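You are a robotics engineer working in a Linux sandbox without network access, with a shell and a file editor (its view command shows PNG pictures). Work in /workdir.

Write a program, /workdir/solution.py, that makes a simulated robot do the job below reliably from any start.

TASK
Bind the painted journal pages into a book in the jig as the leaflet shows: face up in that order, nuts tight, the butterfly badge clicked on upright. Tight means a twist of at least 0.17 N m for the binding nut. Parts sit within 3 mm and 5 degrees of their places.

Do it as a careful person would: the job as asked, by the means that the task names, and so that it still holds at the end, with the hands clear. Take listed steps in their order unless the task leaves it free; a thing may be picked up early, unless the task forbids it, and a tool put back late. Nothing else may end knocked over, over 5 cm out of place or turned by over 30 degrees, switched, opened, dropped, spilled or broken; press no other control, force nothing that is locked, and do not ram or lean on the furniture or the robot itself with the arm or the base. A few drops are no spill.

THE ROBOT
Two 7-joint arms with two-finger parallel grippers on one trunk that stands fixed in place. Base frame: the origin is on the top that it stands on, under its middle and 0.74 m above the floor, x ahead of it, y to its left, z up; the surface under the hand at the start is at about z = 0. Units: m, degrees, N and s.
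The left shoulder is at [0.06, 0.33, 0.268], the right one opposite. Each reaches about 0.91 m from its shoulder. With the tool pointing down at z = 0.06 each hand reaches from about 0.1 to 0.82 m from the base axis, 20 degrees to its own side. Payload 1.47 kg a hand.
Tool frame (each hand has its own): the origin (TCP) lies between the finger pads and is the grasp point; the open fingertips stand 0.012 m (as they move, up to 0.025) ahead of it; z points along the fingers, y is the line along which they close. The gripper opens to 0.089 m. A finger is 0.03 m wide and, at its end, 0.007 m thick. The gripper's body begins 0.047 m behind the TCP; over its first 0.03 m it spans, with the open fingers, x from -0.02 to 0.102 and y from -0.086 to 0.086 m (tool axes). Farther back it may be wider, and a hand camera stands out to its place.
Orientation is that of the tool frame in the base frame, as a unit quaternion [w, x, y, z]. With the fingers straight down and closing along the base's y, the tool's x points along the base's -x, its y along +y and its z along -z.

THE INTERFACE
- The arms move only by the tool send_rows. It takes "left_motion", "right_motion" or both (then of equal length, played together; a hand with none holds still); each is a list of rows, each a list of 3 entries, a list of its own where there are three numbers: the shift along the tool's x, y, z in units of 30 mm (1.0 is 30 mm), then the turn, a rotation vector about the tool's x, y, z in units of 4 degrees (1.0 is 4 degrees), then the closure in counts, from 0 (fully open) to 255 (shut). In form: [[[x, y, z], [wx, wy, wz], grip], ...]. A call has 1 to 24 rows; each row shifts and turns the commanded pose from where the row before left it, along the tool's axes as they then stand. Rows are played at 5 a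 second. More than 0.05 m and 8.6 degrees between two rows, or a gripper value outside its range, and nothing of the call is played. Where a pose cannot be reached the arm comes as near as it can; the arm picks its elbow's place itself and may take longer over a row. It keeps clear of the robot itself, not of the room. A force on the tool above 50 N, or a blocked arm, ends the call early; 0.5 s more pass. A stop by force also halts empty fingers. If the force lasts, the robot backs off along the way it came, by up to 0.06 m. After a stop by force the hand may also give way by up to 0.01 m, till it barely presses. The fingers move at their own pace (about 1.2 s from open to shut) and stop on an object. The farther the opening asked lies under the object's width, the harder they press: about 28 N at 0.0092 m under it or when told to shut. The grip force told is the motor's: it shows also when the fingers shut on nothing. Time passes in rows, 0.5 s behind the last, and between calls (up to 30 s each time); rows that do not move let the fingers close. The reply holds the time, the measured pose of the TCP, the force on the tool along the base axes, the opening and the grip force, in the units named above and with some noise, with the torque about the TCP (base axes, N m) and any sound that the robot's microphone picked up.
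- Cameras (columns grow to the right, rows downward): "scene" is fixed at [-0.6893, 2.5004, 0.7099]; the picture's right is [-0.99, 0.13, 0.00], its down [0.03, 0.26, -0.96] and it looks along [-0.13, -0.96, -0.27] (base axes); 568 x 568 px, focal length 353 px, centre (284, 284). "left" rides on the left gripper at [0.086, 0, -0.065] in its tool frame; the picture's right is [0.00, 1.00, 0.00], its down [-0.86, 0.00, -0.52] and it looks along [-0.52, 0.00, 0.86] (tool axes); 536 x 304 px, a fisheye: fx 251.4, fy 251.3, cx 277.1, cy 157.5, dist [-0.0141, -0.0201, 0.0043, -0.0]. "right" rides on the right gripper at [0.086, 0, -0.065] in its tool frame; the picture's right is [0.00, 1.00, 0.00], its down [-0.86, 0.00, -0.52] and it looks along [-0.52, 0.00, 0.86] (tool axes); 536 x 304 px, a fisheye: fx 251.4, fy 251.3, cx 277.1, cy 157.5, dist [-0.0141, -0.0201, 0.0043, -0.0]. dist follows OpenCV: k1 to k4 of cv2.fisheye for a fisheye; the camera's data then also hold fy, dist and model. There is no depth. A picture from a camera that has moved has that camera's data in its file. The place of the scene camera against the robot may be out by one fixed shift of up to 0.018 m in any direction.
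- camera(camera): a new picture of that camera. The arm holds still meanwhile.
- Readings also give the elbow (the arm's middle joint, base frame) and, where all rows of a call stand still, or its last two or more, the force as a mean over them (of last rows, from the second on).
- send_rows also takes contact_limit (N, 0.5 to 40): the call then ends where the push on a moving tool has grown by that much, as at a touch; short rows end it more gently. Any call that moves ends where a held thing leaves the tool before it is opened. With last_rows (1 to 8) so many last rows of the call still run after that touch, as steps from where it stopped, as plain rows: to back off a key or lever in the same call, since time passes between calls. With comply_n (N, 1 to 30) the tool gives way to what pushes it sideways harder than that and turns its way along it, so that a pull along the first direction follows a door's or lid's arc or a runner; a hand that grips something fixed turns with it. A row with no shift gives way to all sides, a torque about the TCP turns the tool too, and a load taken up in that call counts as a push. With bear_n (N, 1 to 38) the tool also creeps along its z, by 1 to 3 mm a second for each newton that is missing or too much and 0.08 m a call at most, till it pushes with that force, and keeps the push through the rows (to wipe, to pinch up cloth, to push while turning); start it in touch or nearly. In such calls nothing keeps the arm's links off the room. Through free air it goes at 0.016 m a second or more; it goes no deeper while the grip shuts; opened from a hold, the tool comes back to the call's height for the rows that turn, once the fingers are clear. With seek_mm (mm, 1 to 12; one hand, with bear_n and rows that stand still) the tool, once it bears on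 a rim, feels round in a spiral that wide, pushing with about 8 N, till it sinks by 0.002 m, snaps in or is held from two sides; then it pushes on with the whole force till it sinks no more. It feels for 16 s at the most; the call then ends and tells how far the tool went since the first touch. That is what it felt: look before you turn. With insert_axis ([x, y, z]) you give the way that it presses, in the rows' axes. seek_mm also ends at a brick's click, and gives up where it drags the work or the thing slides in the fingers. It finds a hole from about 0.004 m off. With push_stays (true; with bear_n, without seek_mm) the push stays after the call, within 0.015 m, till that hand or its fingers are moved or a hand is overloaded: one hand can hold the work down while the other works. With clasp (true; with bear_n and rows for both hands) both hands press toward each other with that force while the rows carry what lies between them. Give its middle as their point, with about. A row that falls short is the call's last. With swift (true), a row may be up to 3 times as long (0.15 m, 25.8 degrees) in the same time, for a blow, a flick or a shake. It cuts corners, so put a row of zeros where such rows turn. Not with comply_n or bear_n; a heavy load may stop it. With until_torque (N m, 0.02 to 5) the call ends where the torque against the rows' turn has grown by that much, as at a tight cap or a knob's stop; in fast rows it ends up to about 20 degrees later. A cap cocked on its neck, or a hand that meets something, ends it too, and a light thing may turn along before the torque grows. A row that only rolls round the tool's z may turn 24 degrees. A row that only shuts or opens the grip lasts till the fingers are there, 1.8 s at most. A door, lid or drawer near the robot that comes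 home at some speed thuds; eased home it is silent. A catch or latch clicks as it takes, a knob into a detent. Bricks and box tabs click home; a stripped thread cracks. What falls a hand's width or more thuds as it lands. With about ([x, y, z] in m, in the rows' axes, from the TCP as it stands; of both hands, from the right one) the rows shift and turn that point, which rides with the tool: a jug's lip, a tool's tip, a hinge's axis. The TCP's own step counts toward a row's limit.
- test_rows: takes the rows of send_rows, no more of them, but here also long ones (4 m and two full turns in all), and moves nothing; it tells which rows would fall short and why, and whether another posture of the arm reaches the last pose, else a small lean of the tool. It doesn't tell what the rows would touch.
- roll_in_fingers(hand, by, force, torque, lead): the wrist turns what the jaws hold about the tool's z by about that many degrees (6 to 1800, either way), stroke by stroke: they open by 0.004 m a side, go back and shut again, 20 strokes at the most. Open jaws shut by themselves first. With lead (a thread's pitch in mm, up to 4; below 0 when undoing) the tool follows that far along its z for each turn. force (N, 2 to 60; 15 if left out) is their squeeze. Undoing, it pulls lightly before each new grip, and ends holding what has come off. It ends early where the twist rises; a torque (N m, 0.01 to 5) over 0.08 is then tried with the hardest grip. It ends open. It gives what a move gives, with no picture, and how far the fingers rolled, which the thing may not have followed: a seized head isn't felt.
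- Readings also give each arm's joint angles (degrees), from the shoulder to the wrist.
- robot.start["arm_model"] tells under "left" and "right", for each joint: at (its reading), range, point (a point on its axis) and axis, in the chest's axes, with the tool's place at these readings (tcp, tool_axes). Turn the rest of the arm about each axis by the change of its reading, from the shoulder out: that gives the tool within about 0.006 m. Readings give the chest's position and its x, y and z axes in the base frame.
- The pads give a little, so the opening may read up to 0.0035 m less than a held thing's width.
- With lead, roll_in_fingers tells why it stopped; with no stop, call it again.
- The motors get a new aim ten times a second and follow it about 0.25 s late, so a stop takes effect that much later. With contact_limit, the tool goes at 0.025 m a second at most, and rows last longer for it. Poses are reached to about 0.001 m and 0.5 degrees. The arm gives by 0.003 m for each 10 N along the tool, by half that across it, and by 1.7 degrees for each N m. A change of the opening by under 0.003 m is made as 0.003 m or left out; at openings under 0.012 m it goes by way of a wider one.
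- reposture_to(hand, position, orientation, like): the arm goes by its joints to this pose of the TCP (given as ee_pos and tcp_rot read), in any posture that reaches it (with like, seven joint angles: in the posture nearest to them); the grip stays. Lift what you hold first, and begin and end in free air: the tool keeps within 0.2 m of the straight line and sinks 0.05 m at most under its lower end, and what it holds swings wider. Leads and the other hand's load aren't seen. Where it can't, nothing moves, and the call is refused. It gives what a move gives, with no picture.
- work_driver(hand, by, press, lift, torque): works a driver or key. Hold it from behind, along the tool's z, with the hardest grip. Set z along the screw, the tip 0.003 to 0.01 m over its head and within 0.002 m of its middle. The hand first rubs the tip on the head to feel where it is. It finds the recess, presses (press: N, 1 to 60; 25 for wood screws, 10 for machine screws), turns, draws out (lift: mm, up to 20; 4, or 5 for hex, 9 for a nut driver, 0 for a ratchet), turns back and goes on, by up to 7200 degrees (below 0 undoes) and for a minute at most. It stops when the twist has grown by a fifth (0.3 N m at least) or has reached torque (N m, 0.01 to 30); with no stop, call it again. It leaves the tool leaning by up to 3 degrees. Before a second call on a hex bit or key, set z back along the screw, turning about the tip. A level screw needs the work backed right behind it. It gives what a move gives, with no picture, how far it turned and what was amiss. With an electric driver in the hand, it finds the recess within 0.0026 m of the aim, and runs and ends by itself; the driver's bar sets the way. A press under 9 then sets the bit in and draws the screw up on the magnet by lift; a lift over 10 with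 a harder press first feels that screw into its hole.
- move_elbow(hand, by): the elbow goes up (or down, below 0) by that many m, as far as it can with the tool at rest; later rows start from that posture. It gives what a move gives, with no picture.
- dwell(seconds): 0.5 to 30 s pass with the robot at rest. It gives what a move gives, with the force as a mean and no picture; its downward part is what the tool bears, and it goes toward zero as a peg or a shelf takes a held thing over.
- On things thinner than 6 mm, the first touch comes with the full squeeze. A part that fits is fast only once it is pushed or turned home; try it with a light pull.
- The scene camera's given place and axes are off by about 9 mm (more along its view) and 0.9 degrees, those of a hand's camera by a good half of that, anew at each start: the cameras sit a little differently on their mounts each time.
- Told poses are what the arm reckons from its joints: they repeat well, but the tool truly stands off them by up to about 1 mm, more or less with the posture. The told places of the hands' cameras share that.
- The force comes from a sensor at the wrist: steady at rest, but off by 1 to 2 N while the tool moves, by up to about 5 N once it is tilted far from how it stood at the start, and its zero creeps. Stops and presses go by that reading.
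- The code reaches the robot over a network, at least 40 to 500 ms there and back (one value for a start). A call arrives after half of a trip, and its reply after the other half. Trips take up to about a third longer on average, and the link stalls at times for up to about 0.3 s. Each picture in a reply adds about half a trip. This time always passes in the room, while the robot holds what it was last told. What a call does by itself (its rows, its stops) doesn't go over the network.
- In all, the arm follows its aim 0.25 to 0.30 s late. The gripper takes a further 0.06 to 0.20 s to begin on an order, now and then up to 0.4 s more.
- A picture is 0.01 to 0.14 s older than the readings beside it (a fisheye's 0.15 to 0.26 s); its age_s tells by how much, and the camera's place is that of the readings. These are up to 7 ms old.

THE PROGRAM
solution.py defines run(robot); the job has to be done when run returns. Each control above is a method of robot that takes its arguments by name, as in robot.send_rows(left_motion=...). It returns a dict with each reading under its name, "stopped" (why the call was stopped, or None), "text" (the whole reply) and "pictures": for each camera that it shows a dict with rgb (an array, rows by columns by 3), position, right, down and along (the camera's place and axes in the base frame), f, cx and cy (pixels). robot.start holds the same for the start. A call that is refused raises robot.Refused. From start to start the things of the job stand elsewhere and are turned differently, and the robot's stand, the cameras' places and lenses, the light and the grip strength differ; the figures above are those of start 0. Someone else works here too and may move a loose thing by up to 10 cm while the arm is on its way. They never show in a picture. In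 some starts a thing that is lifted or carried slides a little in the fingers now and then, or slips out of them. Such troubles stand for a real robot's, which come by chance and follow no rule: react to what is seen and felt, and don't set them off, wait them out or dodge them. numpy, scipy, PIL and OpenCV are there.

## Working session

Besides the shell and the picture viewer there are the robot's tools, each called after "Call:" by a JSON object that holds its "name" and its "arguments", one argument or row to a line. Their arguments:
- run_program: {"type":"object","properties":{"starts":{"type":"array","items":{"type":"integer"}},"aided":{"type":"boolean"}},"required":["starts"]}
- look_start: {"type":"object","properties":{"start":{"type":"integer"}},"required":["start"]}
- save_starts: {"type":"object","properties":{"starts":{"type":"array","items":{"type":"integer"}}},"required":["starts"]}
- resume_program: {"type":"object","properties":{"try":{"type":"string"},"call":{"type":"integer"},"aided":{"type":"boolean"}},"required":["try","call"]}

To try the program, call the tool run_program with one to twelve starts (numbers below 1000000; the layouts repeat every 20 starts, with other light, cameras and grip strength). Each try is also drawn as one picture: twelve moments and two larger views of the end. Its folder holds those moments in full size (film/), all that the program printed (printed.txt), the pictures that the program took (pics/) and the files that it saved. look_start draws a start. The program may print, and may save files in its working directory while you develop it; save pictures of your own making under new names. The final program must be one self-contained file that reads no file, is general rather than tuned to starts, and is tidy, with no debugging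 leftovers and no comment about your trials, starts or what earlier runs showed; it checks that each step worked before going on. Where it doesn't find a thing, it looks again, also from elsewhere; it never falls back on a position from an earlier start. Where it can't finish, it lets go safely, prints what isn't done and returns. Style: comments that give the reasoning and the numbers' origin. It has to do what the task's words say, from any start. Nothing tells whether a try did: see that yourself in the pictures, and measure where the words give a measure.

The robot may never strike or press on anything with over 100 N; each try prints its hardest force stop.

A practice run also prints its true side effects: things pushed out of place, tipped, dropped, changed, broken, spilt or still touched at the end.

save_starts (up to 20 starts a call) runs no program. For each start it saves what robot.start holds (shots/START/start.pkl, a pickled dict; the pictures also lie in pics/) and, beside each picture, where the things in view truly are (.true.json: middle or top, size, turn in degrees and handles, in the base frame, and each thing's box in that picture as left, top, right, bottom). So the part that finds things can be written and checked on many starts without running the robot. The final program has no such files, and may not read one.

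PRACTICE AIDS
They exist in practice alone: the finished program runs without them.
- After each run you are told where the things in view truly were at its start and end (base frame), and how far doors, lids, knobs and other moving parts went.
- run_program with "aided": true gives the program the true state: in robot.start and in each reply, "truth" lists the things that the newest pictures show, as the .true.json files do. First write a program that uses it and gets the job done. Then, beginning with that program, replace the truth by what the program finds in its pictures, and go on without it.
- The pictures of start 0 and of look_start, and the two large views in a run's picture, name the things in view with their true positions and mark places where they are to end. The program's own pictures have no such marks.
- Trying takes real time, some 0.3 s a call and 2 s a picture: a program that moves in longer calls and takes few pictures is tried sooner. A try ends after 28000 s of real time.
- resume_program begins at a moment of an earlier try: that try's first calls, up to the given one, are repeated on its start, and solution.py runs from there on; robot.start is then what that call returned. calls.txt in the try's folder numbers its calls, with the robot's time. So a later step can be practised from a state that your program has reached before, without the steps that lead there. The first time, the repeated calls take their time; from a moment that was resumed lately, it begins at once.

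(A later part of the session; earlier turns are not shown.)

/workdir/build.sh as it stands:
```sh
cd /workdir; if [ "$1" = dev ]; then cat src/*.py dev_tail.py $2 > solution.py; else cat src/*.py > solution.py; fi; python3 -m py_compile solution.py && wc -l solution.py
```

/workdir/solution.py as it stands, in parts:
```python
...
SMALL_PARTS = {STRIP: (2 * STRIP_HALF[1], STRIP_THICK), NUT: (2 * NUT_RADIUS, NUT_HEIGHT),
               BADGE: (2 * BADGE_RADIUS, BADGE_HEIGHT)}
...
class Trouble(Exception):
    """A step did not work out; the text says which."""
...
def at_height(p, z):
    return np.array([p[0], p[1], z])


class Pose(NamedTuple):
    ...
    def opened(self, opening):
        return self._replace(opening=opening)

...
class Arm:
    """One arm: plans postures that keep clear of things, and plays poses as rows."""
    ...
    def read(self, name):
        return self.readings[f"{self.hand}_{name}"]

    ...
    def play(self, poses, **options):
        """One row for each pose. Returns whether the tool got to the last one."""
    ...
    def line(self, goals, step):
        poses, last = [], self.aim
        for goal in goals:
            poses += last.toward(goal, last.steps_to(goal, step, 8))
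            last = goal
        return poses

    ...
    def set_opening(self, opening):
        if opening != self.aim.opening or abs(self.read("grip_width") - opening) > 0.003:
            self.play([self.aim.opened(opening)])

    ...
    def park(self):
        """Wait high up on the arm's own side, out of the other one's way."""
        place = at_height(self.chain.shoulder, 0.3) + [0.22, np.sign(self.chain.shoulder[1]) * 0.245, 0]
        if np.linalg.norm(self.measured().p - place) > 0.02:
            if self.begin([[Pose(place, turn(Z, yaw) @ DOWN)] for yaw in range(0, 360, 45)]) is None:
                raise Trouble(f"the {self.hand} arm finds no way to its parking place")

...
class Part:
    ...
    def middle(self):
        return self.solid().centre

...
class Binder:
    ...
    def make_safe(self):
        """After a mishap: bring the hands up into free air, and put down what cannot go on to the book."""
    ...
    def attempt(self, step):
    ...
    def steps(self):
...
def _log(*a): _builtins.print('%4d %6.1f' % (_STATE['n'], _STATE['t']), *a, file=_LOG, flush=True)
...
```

```bash
cd /workdir && cat > dev_drop2.py <<'E'


# ---- forced drops of the small parts, to practise the recovery
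_BUDGET = {}
_move = Arm.move
def _move2(self, *goals, step=0.03):
    b = _STATE['b']; who = _sys._getframe(1).f_code.co_name
    if b.held and b.held[0] is self and b.held[1].name in SMALL_PARTS and _BUDGET.get('n', 0) > 0:
        up = _sys._getframe(2).f_code.co_name
        phase = 'travel' if who == 'carry' and up == 'fetch' else 'hover' if who in ('put_strip', 'put_round') else 'settle' if who == 'settle' else None
        if phase == _BUDGET['phase']:
            _BUDGET['n'] -= 1; _BUDGET['phase'] = _pick()
            poses = self.line(goals, step); k = int(round(_RNG.uniform(.3, 1) * len(poses)))
            w = self.read('grip_width') + 0.006
            tail = (poses[k:] + [poses[-1]] * 3)[:3]
            self.play(poses[:k] + [p.opened(w) for p in tail[:2]] + [tail[2].opened(w)]); self.set_opening(0)
            if self.read('grip_width') < 0.002: raise Trouble('forced drop in %s %d/%d' % (phase, k, len(poses)))
            print('forced drop caught again'); return _move(self, *goals, step=step)
    _move(self, *goals, step=step)
Arm.move = _move2
def _pick(): return _RNG.choice(['travel', 'travel', 'travel', 'hover', 'settle'])
_examine = Binder.examine
def _examine2(self, part):
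    r = _examine(self, part)
    if part.name in SMALL_PARTS:
        T = sorted([t for t in _STATE['truth'] if part.name in t['name']], key=lambda t: np.linalg.norm(np.array(t['centre']) - part.middle()))
        _log('    EXAM', part.name, r, part.middle() - at_height(self.bench.jig.p, 0), Rotation.from_matrix(part.frame.R).as_euler('ZYX', True).round().astype(int), *['| err %s t%s y%s' % ((1000 * (part.middle() - t['centre'])).round().astype(int), t['tilt'], t['yaw']) for t in T[:1]])
    return r
Binder.examine = _examine2
TRIES = 9
def _run(robot):
    global _RNG
    _RNG = np.random.default_rng(int(np.asarray(robot.start['pictures']['left']['rgb']).sum()))
    b = Binder(robot); failed = []
    for text, step in b.steps():
        if 'nut' in text and any('strip' in f for f in failed): continue
        _BUDGET.update(n=3 if 'strip' in text or 'badge' in text else 2 if 'nut' in text else 0, phase=_pick())
        ok = b.attempt(step); _log('PRINT', 'done' if ok else 'FAILED', text)
        if not ok:
            failed.append(text); b.make_safe()
            if 'posts' in text and 'strip' not in text or 'find' in text: break
    _builtins.print('failed:', failed)
    b.make_safe(); b.right.park(); b.left.park()
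def print(*a): _log('PRINT', *a)
E
sh build.sh dev dev_drop2.py && python3 -m pyflakes solution.py 2>/dev/null | head
```

```text
2232 solution.py
```

Call:
{"name": "run_program", "arguments": {
  "starts": [182,180,185,187,183,190,192,194,195,197],
  "aided": true
}}

```text
start 182: the program ran to its end; ended at 1705 s after 1098 calls; force stops 0; side effects: none; picture: runs/035_start182/film.png
truly, at the start (base frame, m): red painted page middle [0.253, -0.355, 0.03], turned -86.0 degrees; yellow butterfly page middle [0.409, 0.315, 0.03], turned -93.0 degrees; teal painted page middle [0.253, 0.315, 0.03], turned -88.0 degrees; white intention page middle [0.409, 0.16, 0.03], turned -95.0 degrees; front cover middle [0.409, -0.355, 0.033], turned -87.0 degrees; spine strip middle [0.266, -0.19, 0.022], turned -90.0 degrees; binding nut middle [0.161, 0.113, 0.006], turned 108.0 degrees; binding nut middle [0.277, -0.138, 0.015], turned 68.0 degrees; butterfly badge middle [0.412, -0.127, 0.015], turned 84.0 degrees; back cover middle [0.286, -0.02, 0.044], turned -90.0 degrees; binding leaflet middle [0.598, -0.02, 0.133], turned -90.0 degrees; binding board middle [0.331, -0.02, 0.018], turned -90.0 degrees; small blue canvas middle [0.591, -0.53, 0.009], turned -86.0 degrees
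truly, at the end (base frame, m): red painted page middle [0.286, -0.02, 0.033], turned -90.0 degrees; yellow butterfly page middle [0.287, -0.02, 0.036], turned -90.0 degrees; teal painted page middle [0.287, -0.02, 0.038], turned -90.0 degrees; white intention page middle [0.286, -0.02, 0.041], turned -90.0 degrees; front cover middle [0.286, -0.02, 0.045], turned -90.0 degrees; spine strip middle [0.287, 0.033, 0.047], turned -90.0 degrees; binding nut middle [-0.088, 0.085, 0.012], turned -176.0 degrees; binding nut middle [0.323, 0.033, 0.055], turned 151.0 degrees; butterfly badge middle [0.301, -0.03, 0.05], turned -89.0 degrees; yellow brush cloth middle [0.311, 0.527, 0.021], its own corners [[0.232, 0.443, 0.004], [0.315, 0.508, 0.001], [0.359, 0.613, 0.001], [0.201, 0.515, 0.001]], 23% lying open; small blue canvas middle [0.591, -0.53, 0.009], turned -86.0 degrees; small green canvas middle [0.591, 0.47, 0.009], turned -176.0 degrees
solution.py:1941: UserWarning: Gimbal lock detected. Setting third angle to zero since it is not possible to uniquely determine all angles.
  part = self.locate(name)
failed: ['tighten the near nut']

start 180: the program ran to its end; ended at 1511 s after 902 calls; force stops 0; side effects: none; picture: runs/035_start180/film.png
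truly, at the start (base frame, m): red painted page middle [0.253, -0.405, 0.03], turned -86.0 degrees; yellow butterfly page middle [0.409, 0.265, 0.03], turned -93.0 degrees; teal painted page middle [0.253, 0.265, 0.03], turned -88.0 degrees; white intention page middle [0.409, 0.11, 0.03], turned -95.0 degrees; front cover middle [0.409, -0.405, 0.033], turned -87.0 degrees; spine strip middle [0.266, -0.24, 0.022], turned -90.0 degrees; binding nut middle [0.219, 0.174, 0.015], turned -76.0 degrees; binding nut middle [0.273, 0.188, 0.015], turned -111.0 degrees; butterfly badge middle [0.395, 0.022, 0.015], turned -145.0 degrees; binding leaflet middle [0.598, -0.07, 0.133], turned -90.0 degrees; binding board middle [0.331, -0.07, 0.018], turned -90.0 degrees; back cover middle [0.286, -0.07, 0.044], turned -90.0 degrees; small green canvas middle [0.591, 0.42, 0.009], turned -176.0 degrees
truly, at the end (base frame, m): front cover middle [0.287, -0.069, 0.045], turned -90.0 degrees; spine strip middle [0.287, -0.016, 0.047], turned 90.0 degrees; binding nut middle [0.25, -0.017, 0.055], turned 57.0 degrees; butterfly badge middle [0.301, -0.079, 0.05], turned -91.0 degrees; yellow brush cloth middle [0.311, 0.477, 0.021], its own corners [[0.232, 0.393, 0.004], [0.315, 0.458, 0.001], [0.359, 0.563, 0.001], [0.201, 0.465, 0.001]], 23% lying open; small blue canvas middle [0.591, -0.58, 0.009], turned -86.0 degrees
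failed: []

start 185: the program ran to its end; ended at 1436 s after 710 calls; force stops 0; side effects: none; picture: runs/035_start185/film.png
truly, at the start (base frame, m): red painted page middle [0.203, -0.355, 0.03], turned -86.0 degrees; yellow butterfly page middle [0.359, 0.315, 0.03], turned -93.0 degrees; teal painted page middle [0.203, 0.315, 0.03], turned -88.0 degrees; white intention page middle [0.359, 0.16, 0.03], turned -95.0 degrees; front cover middle [0.359, -0.355, 0.033], turned -87.0 degrees; spine strip middle [0.216, -0.19, 0.022], turned -90.0 degrees; binding nut middle [0.14, 0.131, 0.015], turned 73.0 degrees; binding nut middle [0.235, 0.074, 0.015], turned 38.0 degrees; butterfly badge middle [0.384, -0.07, 0.015], turned -57.0 degrees; back cover middle [0.236, -0.02, 0.044], turned -90.0 degrees; binding board middle [0.281, -0.02, 0.018], turned -90.0 degrees; binding leaflet middle [0.548, -0.02, 0.133], turned -90.0 degrees; small blue canvas middle [0.541, -0.53, 0.009], turned -86.0 degrees
truly, at the end (base frame, m): red painted page middle [0.237, -0.019, 0.033], turned -90.0 degrees; yellow butterfly page middle [0.237, -0.019, 0.036], turned -90.0 degrees; teal painted page middle [0.236, -0.019, 0.038], turned -90.0 degrees; white intention page middle [0.236, -0.019, 0.041], turned -90.0 degrees; front cover middle [0.236, -0.019, 0.045], turned -90.0 degrees; spine strip middle [0.237, 0.034, 0.047], turned -90.0 degrees; binding nut middle [0.273, 0.033, 0.055], turned 62.0 degrees; binding nut middle [0.201, 0.033, 0.055], turned 27.0 degrees; butterfly badge middle [0.251, -0.029, 0.05], turned -90.0 degrees; yellow brush cloth middle [0.261, 0.527, 0.021], its own corners [[0.182, 0.443, 0.004], [0.266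, 0.508, 0.001], [0.309, 0.613, 0.001], [0.151, 0.515, 0.001]], 23% lying open; small blue canvas middle [0.541, -0.53, 0.009], turned -86.0 degrees; small green canvas middle [0.541, 0.47, 0.009], turned -176.0 degrees
failed: []

start 187: the program ran to its end; ended at 1713 s after 1044 calls; force stops 0; side effects: none; picture: runs/035_start187/film.png
truly, at the start (base frame, m): red painted page middle [0.203, -0.455, 0.03], turned -86.0 degrees; yellow butterfly page middle [0.359, 0.215, 0.03], turned -93.0 degrees; teal painted page middle [0.203, 0.215, 0.03], turned -88.0 degrees; white intention page middle [0.359, 0.06, 0.03], turned -95.0 degrees; front cover middle [0.359, -0.455, 0.033], turned -87.0 degrees; spine strip middle [0.216, -0.29, 0.022], turned -90.0 degrees; binding nut middle [0.23, 0.121, 0.015], turned -14.0 degrees; binding nut middle [0.231, 0.08, 0.015], turned 90.0 degrees; butterfly badge middle [0.378, -0.094, 0.015], turned -46.0 degrees; binding leaflet middle [0.548, -0.12, 0.133], turned -90.0 degrees; binding board middle [0.281, -0.12, 0.018], turned -90.0 degrees; back cover middle [0.236, -0.12, 0.044], turned -90.0 degrees
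truly, at the end (base frame, m): red painted page middle [0.237, -0.119, 0.033], turned -90.0 degrees; yellow butterfly page middle [0.236, -0.119, 0.036], turned -90.0 degrees; teal painted page middle [0.237, -0.119, 0.038], turned -90.0 degrees; white intention page middle [0.237, -0.119, 0.041], turned -90.0 degrees; front cover middle [0.237, -0.119, 0.045], turned -90.0 degrees; spine strip middle [0.236, -0.067, 0.047], turned -90.0 degrees; binding nut middle [0.201, -0.067, 0.055], turned -5.0 degrees; binding nut middle [0.273, -0.067, 0.055], turned 116.0 degrees; butterfly badge middle [0.252, -0.129, 0.05], turned -91.0 degrees; yellow brush cloth middle [0.261, 0.427, 0.021], its own corners [[0.182, 0.343, 0.004], [0.266, 0.408, 0.001], [0.309, 0.513, 0.001], [0.151, 0.415, 0.001]], 23% lying open; small blue canvas middle [0.541, -0.63, 0.009], turned -86.0 degrees; small green canvas middle [0.541, 0.37, 0.009], turned -176.0 degrees
failed: []

start 183: the program ran to its end; ended at 1718 s after 933 calls; force stops 0; side effects: none; picture: runs/035_start183/film.png
truly, at the start (base frame, m): red painted page middle [0.253, -0.255, 0.03], turned -86.0 degrees; yellow butterfly page middle [0.409, 0.415, 0.03], turned -93.0 degrees; teal painted page middle [0.253, 0.415, 0.03], turned -88.0 degrees; white intention page middle [0.409, 0.26, 0.03], turned -95.0 degrees; front cover middle [0.409, -0.255, 0.033], turned -87.0 degrees; spine strip middle [0.266, -0.09, 0.022], turned -90.0 degrees; binding nut middle [0.181, 0.238, 0.015], turned 100.0 degrees; binding nut middle [0.163, 0.426, 0.006], turned -33.0 degrees; butterfly badge middle [0.426, 0.031, 0.015], turned 6.0 degrees; binding leaflet middle [0.598, 0.08,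 0.133], turned -90.0 degrees; back cover middle [0.286, 0.08, 0.044], turned -90.0 degrees; binding board middle [0.331, 0.08, 0.018], turned -90.0 degrees
truly, at the end (base frame, m): red painted page middle [0.287, 0.081, 0.033], turned -90.0 degrees; yellow butterfly page middle [0.286, 0.081, 0.036], turned -90.0 degrees; teal painted page middle [0.286, 0.081, 0.038], turned -90.0 degrees; white intention page middle [0.286, 0.081, 0.041], turned -90.0 degrees; front cover middle [0.287, 0.081, 0.045], turned -90.0 degrees; spine strip middle [0.286, 0.134, 0.047], turned 90.0 degrees; binding nut middle [0.323, 0.133, 0.055], turned -177.0 degrees; binding nut middle [0.251, 0.133, 0.055], turned 119.0 degrees; butterfly badge middle [0.302, 0.071, 0.05], turned -92.0 degrees; yellow brush cloth middle [0.311, 0.627, 0.021], its own corners [[0.232, 0.543, 0.004], [0.315, 0.608, 0.001], [0.359, 0.713, 0.001], [0.201, 0.615, 0.001]], 23% lying open; small green canvas middle [0.591, 0.57, 0.009], turned -176.0 degrees
failed: []

start 190: the program ran to its end; ended at 1372 s after 776 calls; force stops 0; side effects: none; picture: runs/035_start190/film.png
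truly, at the start (base frame, m): red painted page middle [0.253, -0.455, 0.03], turned -86.0 degrees; yellow butterfly page middle [0.409, 0.215, 0.03], turned -93.0 degrees; teal painted page middle [0.253, 0.215, 0.03], turned -88.0 degrees; white intention page middle [0.409, 0.06, 0.03], turned -95.0 degrees; front cover middle [0.409, -0.455, 0.033], turned -87.0 degrees; spine strip middle [0.266, -0.29, 0.022], turned -90.0 degrees; binding nut middle [0.181, 0.023, 0.015], turned -132.0 degrees; binding nut middle [0.113, 0.161, 0.006], turned -113.0 degrees; butterfly badge middle [0.412, -0.248, 0.015], turned 20.0 degrees; binding leaflet middle [0.598, -0.12, 0.133], turned -90.0 degrees; binding board middle [0.331, -0.12, 0.018], turned -90.0 degrees; back cover middle [0.286, -0.12, 0.044], turned -90.0 degrees
truly, at the end (base frame, m): red painted page middle [0.287, -0.12, 0.033], turned -90.0 degrees; yellow butterfly page middle [0.287, -0.12, 0.036], turned -90.0 degrees; teal painted page middle [0.287, -0.12, 0.038], turned -90.0 degrees; front cover middle [0.286, -0.119, 0.045], turned -90.0 degrees; spine strip middle [0.287, -0.067, 0.047], turned -90.0 degrees; binding nut middle [0.323, -0.067, 0.055], turned 152.0 degrees; binding nut middle [0.251, -0.067, 0.055], turned -126.0 degrees; butterfly badge middle [0.301, -0.129, 0.05], turned -90.0 degrees; yellow brush cloth middle [0.311, 0.427, 0.021], its own corners [[0.232, 0.343, 0.004], [0.316, 0.408, 0.001], [0.359, 0.513, 0.001], [0.201, 0.415, 0.001]], 23% lying open; small blue canvas middle [0.591, -0.63, 0.009], turned -86.0 degrees
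failed: []

start 192: the program ran to its end; ended at 1656 s after 1077 calls; force stops 0; side effects: none; picture: runs/035_start192/film.png
truly, at the start (base frame, m): red painted page middle [0.253, -0.355, 0.03], turned -86.0 degrees; yellow butterfly page middle [0.409, 0.315, 0.03], turned -93.0 degrees; teal painted page middle [0.253, 0.315, 0.03], turned -88.0 degrees; white intention page middle [0.409, 0.16, 0.03], turned -95.0 degrees; front cover middle [0.409, -0.355, 0.033], turned -87.0 degrees; spine strip middle [0.266, -0.19, 0.022], turned -90.0 degrees; binding nut middle [0.215, 0.154, 0.015], turned -41.0 degrees; binding nut middle [0.105, 0.234, 0.006], turned 154.0 degrees; butterfly badge middle [0.436, -0.169, 0.015], turned 162.0 degrees; back cover middle [0.286, -0.02, 0.044], turned -90.0 degrees; binding leaflet middle [0.598, -0.02, 0.133], turned -90.0 degrees; binding board middle [0.331, -0.02, 0.018], turned -90.0 degrees; small blue canvas middle [0.591, -0.53, 0.009], turned -86.0 degrees
truly, at the end (base frame, m): red painted page middle [0.286, -0.019, 0.033], turned -90.0 degrees; yellow butterfly page middle [0.286, -0.019, 0.036], turned -90.0 degrees; teal painted page middle [0.286, -0.019, 0.038], turned -90.0 degrees; front cover middle [0.286, -0.019, 0.045], turned -90.0 degrees; spine strip middle [0.286, 0.034, 0.047], turned -90.0 degrees; binding nut middle [0.322, 0.033, 0.055], turned -47.0 degrees; binding nut middle [0.25, 0.033, 0.055], turned 136.0 degrees; butterfly badge middle [0.398, -0.081, 0.015], turned -62.0 degrees; yellow brush cloth middle [0.311, 0.527, 0.021], its own corners [[0.232, 0.443, 0.004], [0.315, 0.508, 0.001], [0.359, 0.613, 0.001], [0.201, 0.515, 0.001]],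 23% lying open; small blue canvas middle [0.591, -0.53, 0.009], turned -86.0 degrees; small green canvas middle [0.591, 0.47, 0.009], turned -176.0 degrees
failed: ['click the badge on']

start 194: the program ran to its end; ended at 1519 s after 878 calls; force stops 0; side effects: none; picture: runs/035_start194/film.png
truly, at the start (base frame, m): red painted page middle [0.203, -0.405, 0.03], turned -86.0 degrees; yellow butterfly page middle [0.359, 0.265, 0.03], turned -93.0 degrees; teal painted page middle [0.203, 0.265, 0.03], turned -88.0 degrees; white intention page middle [0.359, 0.11, 0.03], turned -95.0 degrees; front cover middle [0.359, -0.405, 0.033], turned -87.0 degrees; spine strip middle [0.216, -0.24, 0.022], turned -90.0 degrees; binding nut middle [0.128, 0.015, 0.015], turned -135.0 degrees; binding nut middle [0.155, 0.185, 0.015], turned 62.0 degrees; butterfly badge middle [0.337, -0.178, 0.015], turned -92.0 degrees; binding leaflet middle [0.548, -0.07, 0.133], turned -90.0 degrees; back cover middle [0.236, -0.07, 0.044], turned -90.0 degrees; binding board middle [0.281, -0.07, 0.018], turned -90.0 degrees; small blue canvas middle [0.541, -0.58, 0.009], turned -86.0 degrees
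truly, at the end (base frame, m): red painted page middle [0.236, -0.069, 0.033], turned -90.0 degrees; yellow butterfly page middle [0.237, -0.069, 0.036], turned -90.0 degrees; teal painted page middle [0.236, -0.07, 0.038], turned -90.0 degrees; white intention page middle [0.236, -0.069, 0.041], turned -90.0 degrees; front cover middle [0.236, -0.069, 0.045], turned -90.0 degrees; spine strip middle [0.237, -0.017, 0.047], turned 90.0 degrees; binding nut middle [0.2, -0.017, 0.055], turned -151.0 degrees; binding nut middle [0.272, -0.017, 0.055], turned 50.0 degrees; butterfly badge middle [0.251, -0.079, 0.05], turned -90.0 degrees; yellow brush cloth middle [0.261, 0.477, 0.021], its own corners [[0.182, 0.393, 0.004], [0.266, 0.458, 0.001], [0.309, 0.563, 0.001], [0.151, 0.465, 0.001]], 23% lying open; small blue canvas middle [0.541, -0.58, 0.009], turned -86.0 degrees; small green canvas middle [0.541, 0.42, 0.009], turned -176.0 degrees
failed: []

start 195: the program ran to its end; ended at 422 s after 287 calls; force stops 0; side effects: none; picture: runs/035_start195/film.png
truly, at the start (base frame, m): red painted page middle [0.253, -0.255, 0.03], turned -86.0 degrees; yellow butterfly page middle [0.409, 0.415, 0.03], turned -93.0 degrees; teal painted page middle [0.253, 0.415, 0.03], turned -88.0 degrees; white intention page middle [0.409, 0.26, 0.03], turned -95.0 degrees; front cover middle [0.409, -0.255, 0.033], turned -87.0 degrees; spine strip middle [0.266, -0.09, 0.022], turned -90.0 degrees; binding nut middle [0.204, 0.301, 0.015], turned -176.0 degrees; binding nut middle [0.132, -0.017, 0.006], turned -177.0 degrees; butterfly badge middle [0.399, 0.148, 0.015], turned -142.0 degrees; back cover middle [0.286, 0.08, 0.044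], turned -90.0 degrees; binding leaflet middle [0.6, 0.085, 0.133], turned -90.0 degrees; binding board middle [0.331, 0.08, 0.018], turned -90.0 degrees
truly, at the end (base frame, m): red painted page middle [0.286, 0.08, 0.033], turned -90.0 degrees; yellow butterfly page middle [0.409, 0.418, 0.03], turned -93.0 degrees; teal painted page middle [0.253, 0.415, 0.03], turned -88.0 degrees; white intention page middle [0.41, 0.237, 0.03], turned -93.0 degrees; front cover middle [0.409, -0.255, 0.033], turned -87.0 degrees; spine strip middle [0.266, -0.09, 0.022], turned -90.0 degrees; binding nut middle [0.132, -0.017, 0.006], turned -177.0 degrees; butterfly badge middle [0.399, 0.148, 0.015], turned -142.0 degrees; yellow brush cloth middle [0.311, 0.627, 0.021], its own corners [[0.232, 0.543, 0.004], [0.316, 0.608, 0.001], [0.359, 0.713, 0.001], [0.201, 0.615, 0.001]], 23% lying open; small green canvas middle [0.591, 0.57, 0.009], turned -176.0 degrees
failed: ['lay the yellow page on the posts']

start 197: the program ran to its end; ended at 1865 s after 1141 calls; force stops 0; side effects: none; picture: runs/035_start197/film.png
truly, at the start (base frame, m): red painted page middle [0.253, -0.305, 0.03], turned -86.0 degrees; yellow butterfly page middle [0.409, 0.365, 0.03], turned -93.0 degrees; teal painted page middle [0.253, 0.365, 0.03], turned -88.0 degrees; white intention page middle [0.409, 0.21, 0.03], turned -95.0 degrees; front cover middle [0.409, -0.305, 0.033], turned -87.0 degrees; spine strip middle [0.266, -0.14, 0.022], turned -90.0 degrees; binding nut middle [0.184, 0.098, 0.015], turned 64.0 degrees; binding nut middle [0.289, 0.181, 0.015], turned -15.0 degrees; butterfly badge middle [0.413, 0.011, 0.015], turned 55.0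 degrees; back cover middle [0.286, 0.03, 0.044], turned -90.0 degrees; binding board middle [0.331, 0.03, 0.018], turned -90.0 degrees; binding leaflet middle [0.598, 0.03, 0.133], turned -90.0 degrees; small blue canvas middle [0.591, -0.48, 0.009], turned -86.0 degrees
truly, at the end (base frame, m): red painted page middle [0.286, 0.031, 0.033], turned -91.0 degrees; yellow butterfly page middle [0.286, 0.031, 0.036], turned -91.0 degrees; teal painted page middle [0.286, 0.031, 0.038], turned -91.0 degrees; white intention page middle [0.285, 0.031, 0.041], turned -91.0 degrees; front cover middle [0.286, 0.031, 0.045], turned -90.0 degrees; spine strip middle [0.286, 0.083, 0.047], turned -91.0 degrees; binding nut middle [0.236, 0.086, 0.055], turned 73.0 degrees; binding nut middle [0.322, 0.083, 0.055], turned -8.0 degrees; butterfly badge middle [0.301, 0.021, 0.05], turned -90.0 degrees; yellow brush cloth middle [0.311, 0.577, 0.021], its own corners [[0.232, 0.493, 0.004], [0.315, 0.558, 0.001], [0.359, 0.663, 0.001], [0.201, 0.565, 0.001]], 23% lying open; small green canvas middle [0.591, 0.52, 0.009], turned -176.0 degrees; small blue canvas middle [0.591, -0.48, 0.009], turned -86.0 degrees
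failed: ['tighten the near nut']
```

```bash
cd /workdir && wc -l src/*.py && cat pr.sh lg.sh && sh pr.sh 035 | head -120
```

```text
   287 src/a_geom.py
   291 src/b_arm.py
   249 src/c_view.py
   311 src/d_parts.py
   295 src/e_bench.py
   691 src/f_job.py
  2124 total
# usage: pr.sh run  -> trouble lines of each start
for d in runs/$1_start*; do echo "== $d $(grep -c 'PRINT done' $d/log.txt) steps, $(tail -1 $d/log.txt | cut -c1-12)"; grep PRINT $d/log.txt | grep -v "PRINT done" | sed 's/the commanded pose.*//; s/PRINT  *//' | cut -c1-150; done
# usage: lg.sh run start from to  (call numbers) [width]
awk -v a=$3 -v b=$4 '$1>=a && $1<=b' runs/$1_start$2/log.txt | sed -E "s/the commanded pose.*//; s/'head pan[^']*'(, )?//; s/\[\]//; s/  */ /g; s/<[a-z_]+//; s/send_r //; s/'contact_limit'/cl/; s/(\[|, | )(-?)0\./\1\2./g; s/, / /g" | cut -c1-${5:-170}
== runs/035_start180 10 steps,  902 1511.3 
 358  482.4 forced drop in travel 7/9
 400  530.3 forced drop in settle 1/4
 461  616.3 forced drop in travel 5/12
 541  715.6 forced drop in travel 3/9
 573  754.7 forced drop in travel 4/6
 692 1075.0 forced drop in travel 3/8
 724 1113.1 forced drop in travel 3/5
 840 1426.2 forced drop in travel 6/7
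 870 1462.1 forced drop caught again
== runs/035_start182 9 steps, 1098 1705.3 
 127  214.9 the right hand did not get where it was sent: stopped in row 1 (right hand): the held thing left the tool; 
 381  572.2 forced drop in travel 9/9
 443  662.4 forced drop in travel 4/5
 481  709.3 forced drop in travel 10/11
 626 1063.2 no nut is to be seen
 679 1132.4 no nut is to be seen
 731 1201.3 no nut is to be seen
 783 1268.8 no nut is to be seen
 835 1338.3 no nut is to be seen
 887 1407.8 no nut is to be seen
 939 1474.9 no nut is to be seen
 991 1542.4 no nut is to be seen
1043 1612.1 no nut is to be seen
1043 1612.1 FAILED tighten the near nut
1064 1647.4 forced drop caught again
== runs/035_start183 10 steps,  933 1717.4 
 343  511.1 forced drop in hover 1/2
 380  557.2 forced drop in settle 1/4
 443  650.3 the jaws did not shut on the spine strip as it was seen
 482  705.9 forced drop in travel 3/4
 633  948.6 forced drop in travel 4/5
 703 1052.9 forced drop in travel 3/8
 844 1428.5 forced drop caught again
 901 1668.0 forced drop caught again
== runs/035_start185 10 steps,  710 1436.0 
 331  543.3 forced drop in travel 7/9
 370  602.0 forced drop in hover 1/2
 431  700.8 forced drop in travel 4/6
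 559  894.1 forced drop caught again
 613 1130.8 forced drop in settle 1/1
 671 1375.0 forced drop in travel 6/6
== runs/035_start187 10 steps, 1044 1712.7 
 372  478.7 forced drop in travel 4/9
 417  530.5 forced drop in settle 3/4
 461  586.1 forced drop in travel 6/7
 486  682.0 the nut did not get tight: the grip shut on nothing
 539  762.3 forced drop in travel 4/5
 664 1069.0 forced drop in travel 3/4
 688 1098.4 neither hand can take the nut where it lies
 709 1128.6 neither hand can take the nut where it lies
 771 1213.2 forced drop in hover 1/1
 828 1433.9 forced drop in travel 2/6
 900 1515.4 the badge no longer shows where it was
 919 1538.1 the badge no longer shows where it was
 938 1554.8 the badge no longer shows where it was
 964 1587.5 forced drop in hover 1/1
1014 1673.7 forced drop in hover 0/1
== runs/035_start190 10 steps,  776 1371.5 
 257  352.9 the right hand did not get where it was sent: stopped in row 3 (right hand): the held thing left the tool; 
 382  531.8 forced drop in travel 9/9
 419  584.5 forced drop in travel 4/7
 445  612.7 the nut no longer shows where it was
 498  688.5 forced drop in travel 3/4
 645 1046.3 forced drop in travel 3/8
 678 1085.0 forced drop in hover 1/1
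 736 1320.7 forced drop in hover 0/1
== runs/035_start192 9 steps, 1077 1656.3 
 355  443.7 forced drop in hover 1/2
 388  479.3 forced drop in travel 1/1
 436  543.5 forced drop in travel 4/7
 493  616.2 forced drop in travel 5/6
 640  977.3 forced drop in hover 1/1
 700 1207.0 forced drop in travel 6/14
 732 1242.4 forced drop in travel 6/8
 774 1307.2 the badge no longer shows where it was
 805 1340.1 forced drop in travel 6/11
 866 1404.3 no badge is to be seen
 918 1466.1 no badge is to be seen
 970 1527.4 no badge is to be seen
1022 1587.5 no badge is to be seen
1074 1648.7 no badge is to be seen
1074 1648.7 FAILED click the badge on
== runs/035_start194 10 steps,  878 1519.0 
 342  459.5 forced drop in travel 6/9
 379  515.8 the jaws did not shut on the spine strip as it was seen
 438  603.0 forced drop in travel 3/4
 529  737.8 forced drop in hover 1/2
 633  882.8 forced drop in hover 1/1
 690 1124.0 forced drop in travel 3/4
 748 1206.9 forced drop in hover 1/1
 805 1432.0 forced drop in travel 3/6
 838 1468.4 forced drop in hover 1/1
== runs/035_start195 2 steps,  287  422.4 
 145  221.5 the finger met something on its way under the yellow page
 162  245.2 the finger met something on its way under the yellow page
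 179  268.8 the finger met something on its way under the yellow page
 196  292.6 the finger met something on its way under the yellow page
 213  316.4 the finger met something on its way under the yellow page
 230  340.7 the finger met something on its way under the yellow page
 247  365.4 the finger met something on its way under the yellow page
 264  389.4 the finger met something on its way under the yellow page
 281  412.7 the finger met something on its way under the yellow page
 281  412.7 FAILED lay the yellow page on the posts
== runs/035_start197 9 steps, 1141 1864.9 
 250  379.5 the right hand did not get where it was sent: stopped in row 3 (right hand): the held thing left the tool; 
 385  579.7 forced drop in settle 2/4
 419  624.0 forced drop in hover 2/2
 451  674.8 the right hand did not get where it was sent: stopped in row 4 (right hand): the held thing left the tool; 
 488  725.3 the jaws did not shut on the spine strip as it was seen
 518  762.1 the jaws did not shut on the spine strip as it was seen
 548  816.6 the jaws did not shut on the spine strip as it was seen
 580  859.9 forced drop in hover 1/2
 655  966.5 forced drop in travel 4/5
 687 1011.4 forced drop in travel 1/2
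 812 1352.4 forced drop in travel 3/3
 850 1402.6 forced drop in travel 2/3
 874 1437.4 neither hand can take the nut where it lies
 895 1466.6 neither hand can take the nut where it lies
 916 1501.8 neither hand can take the nut where it lies
```

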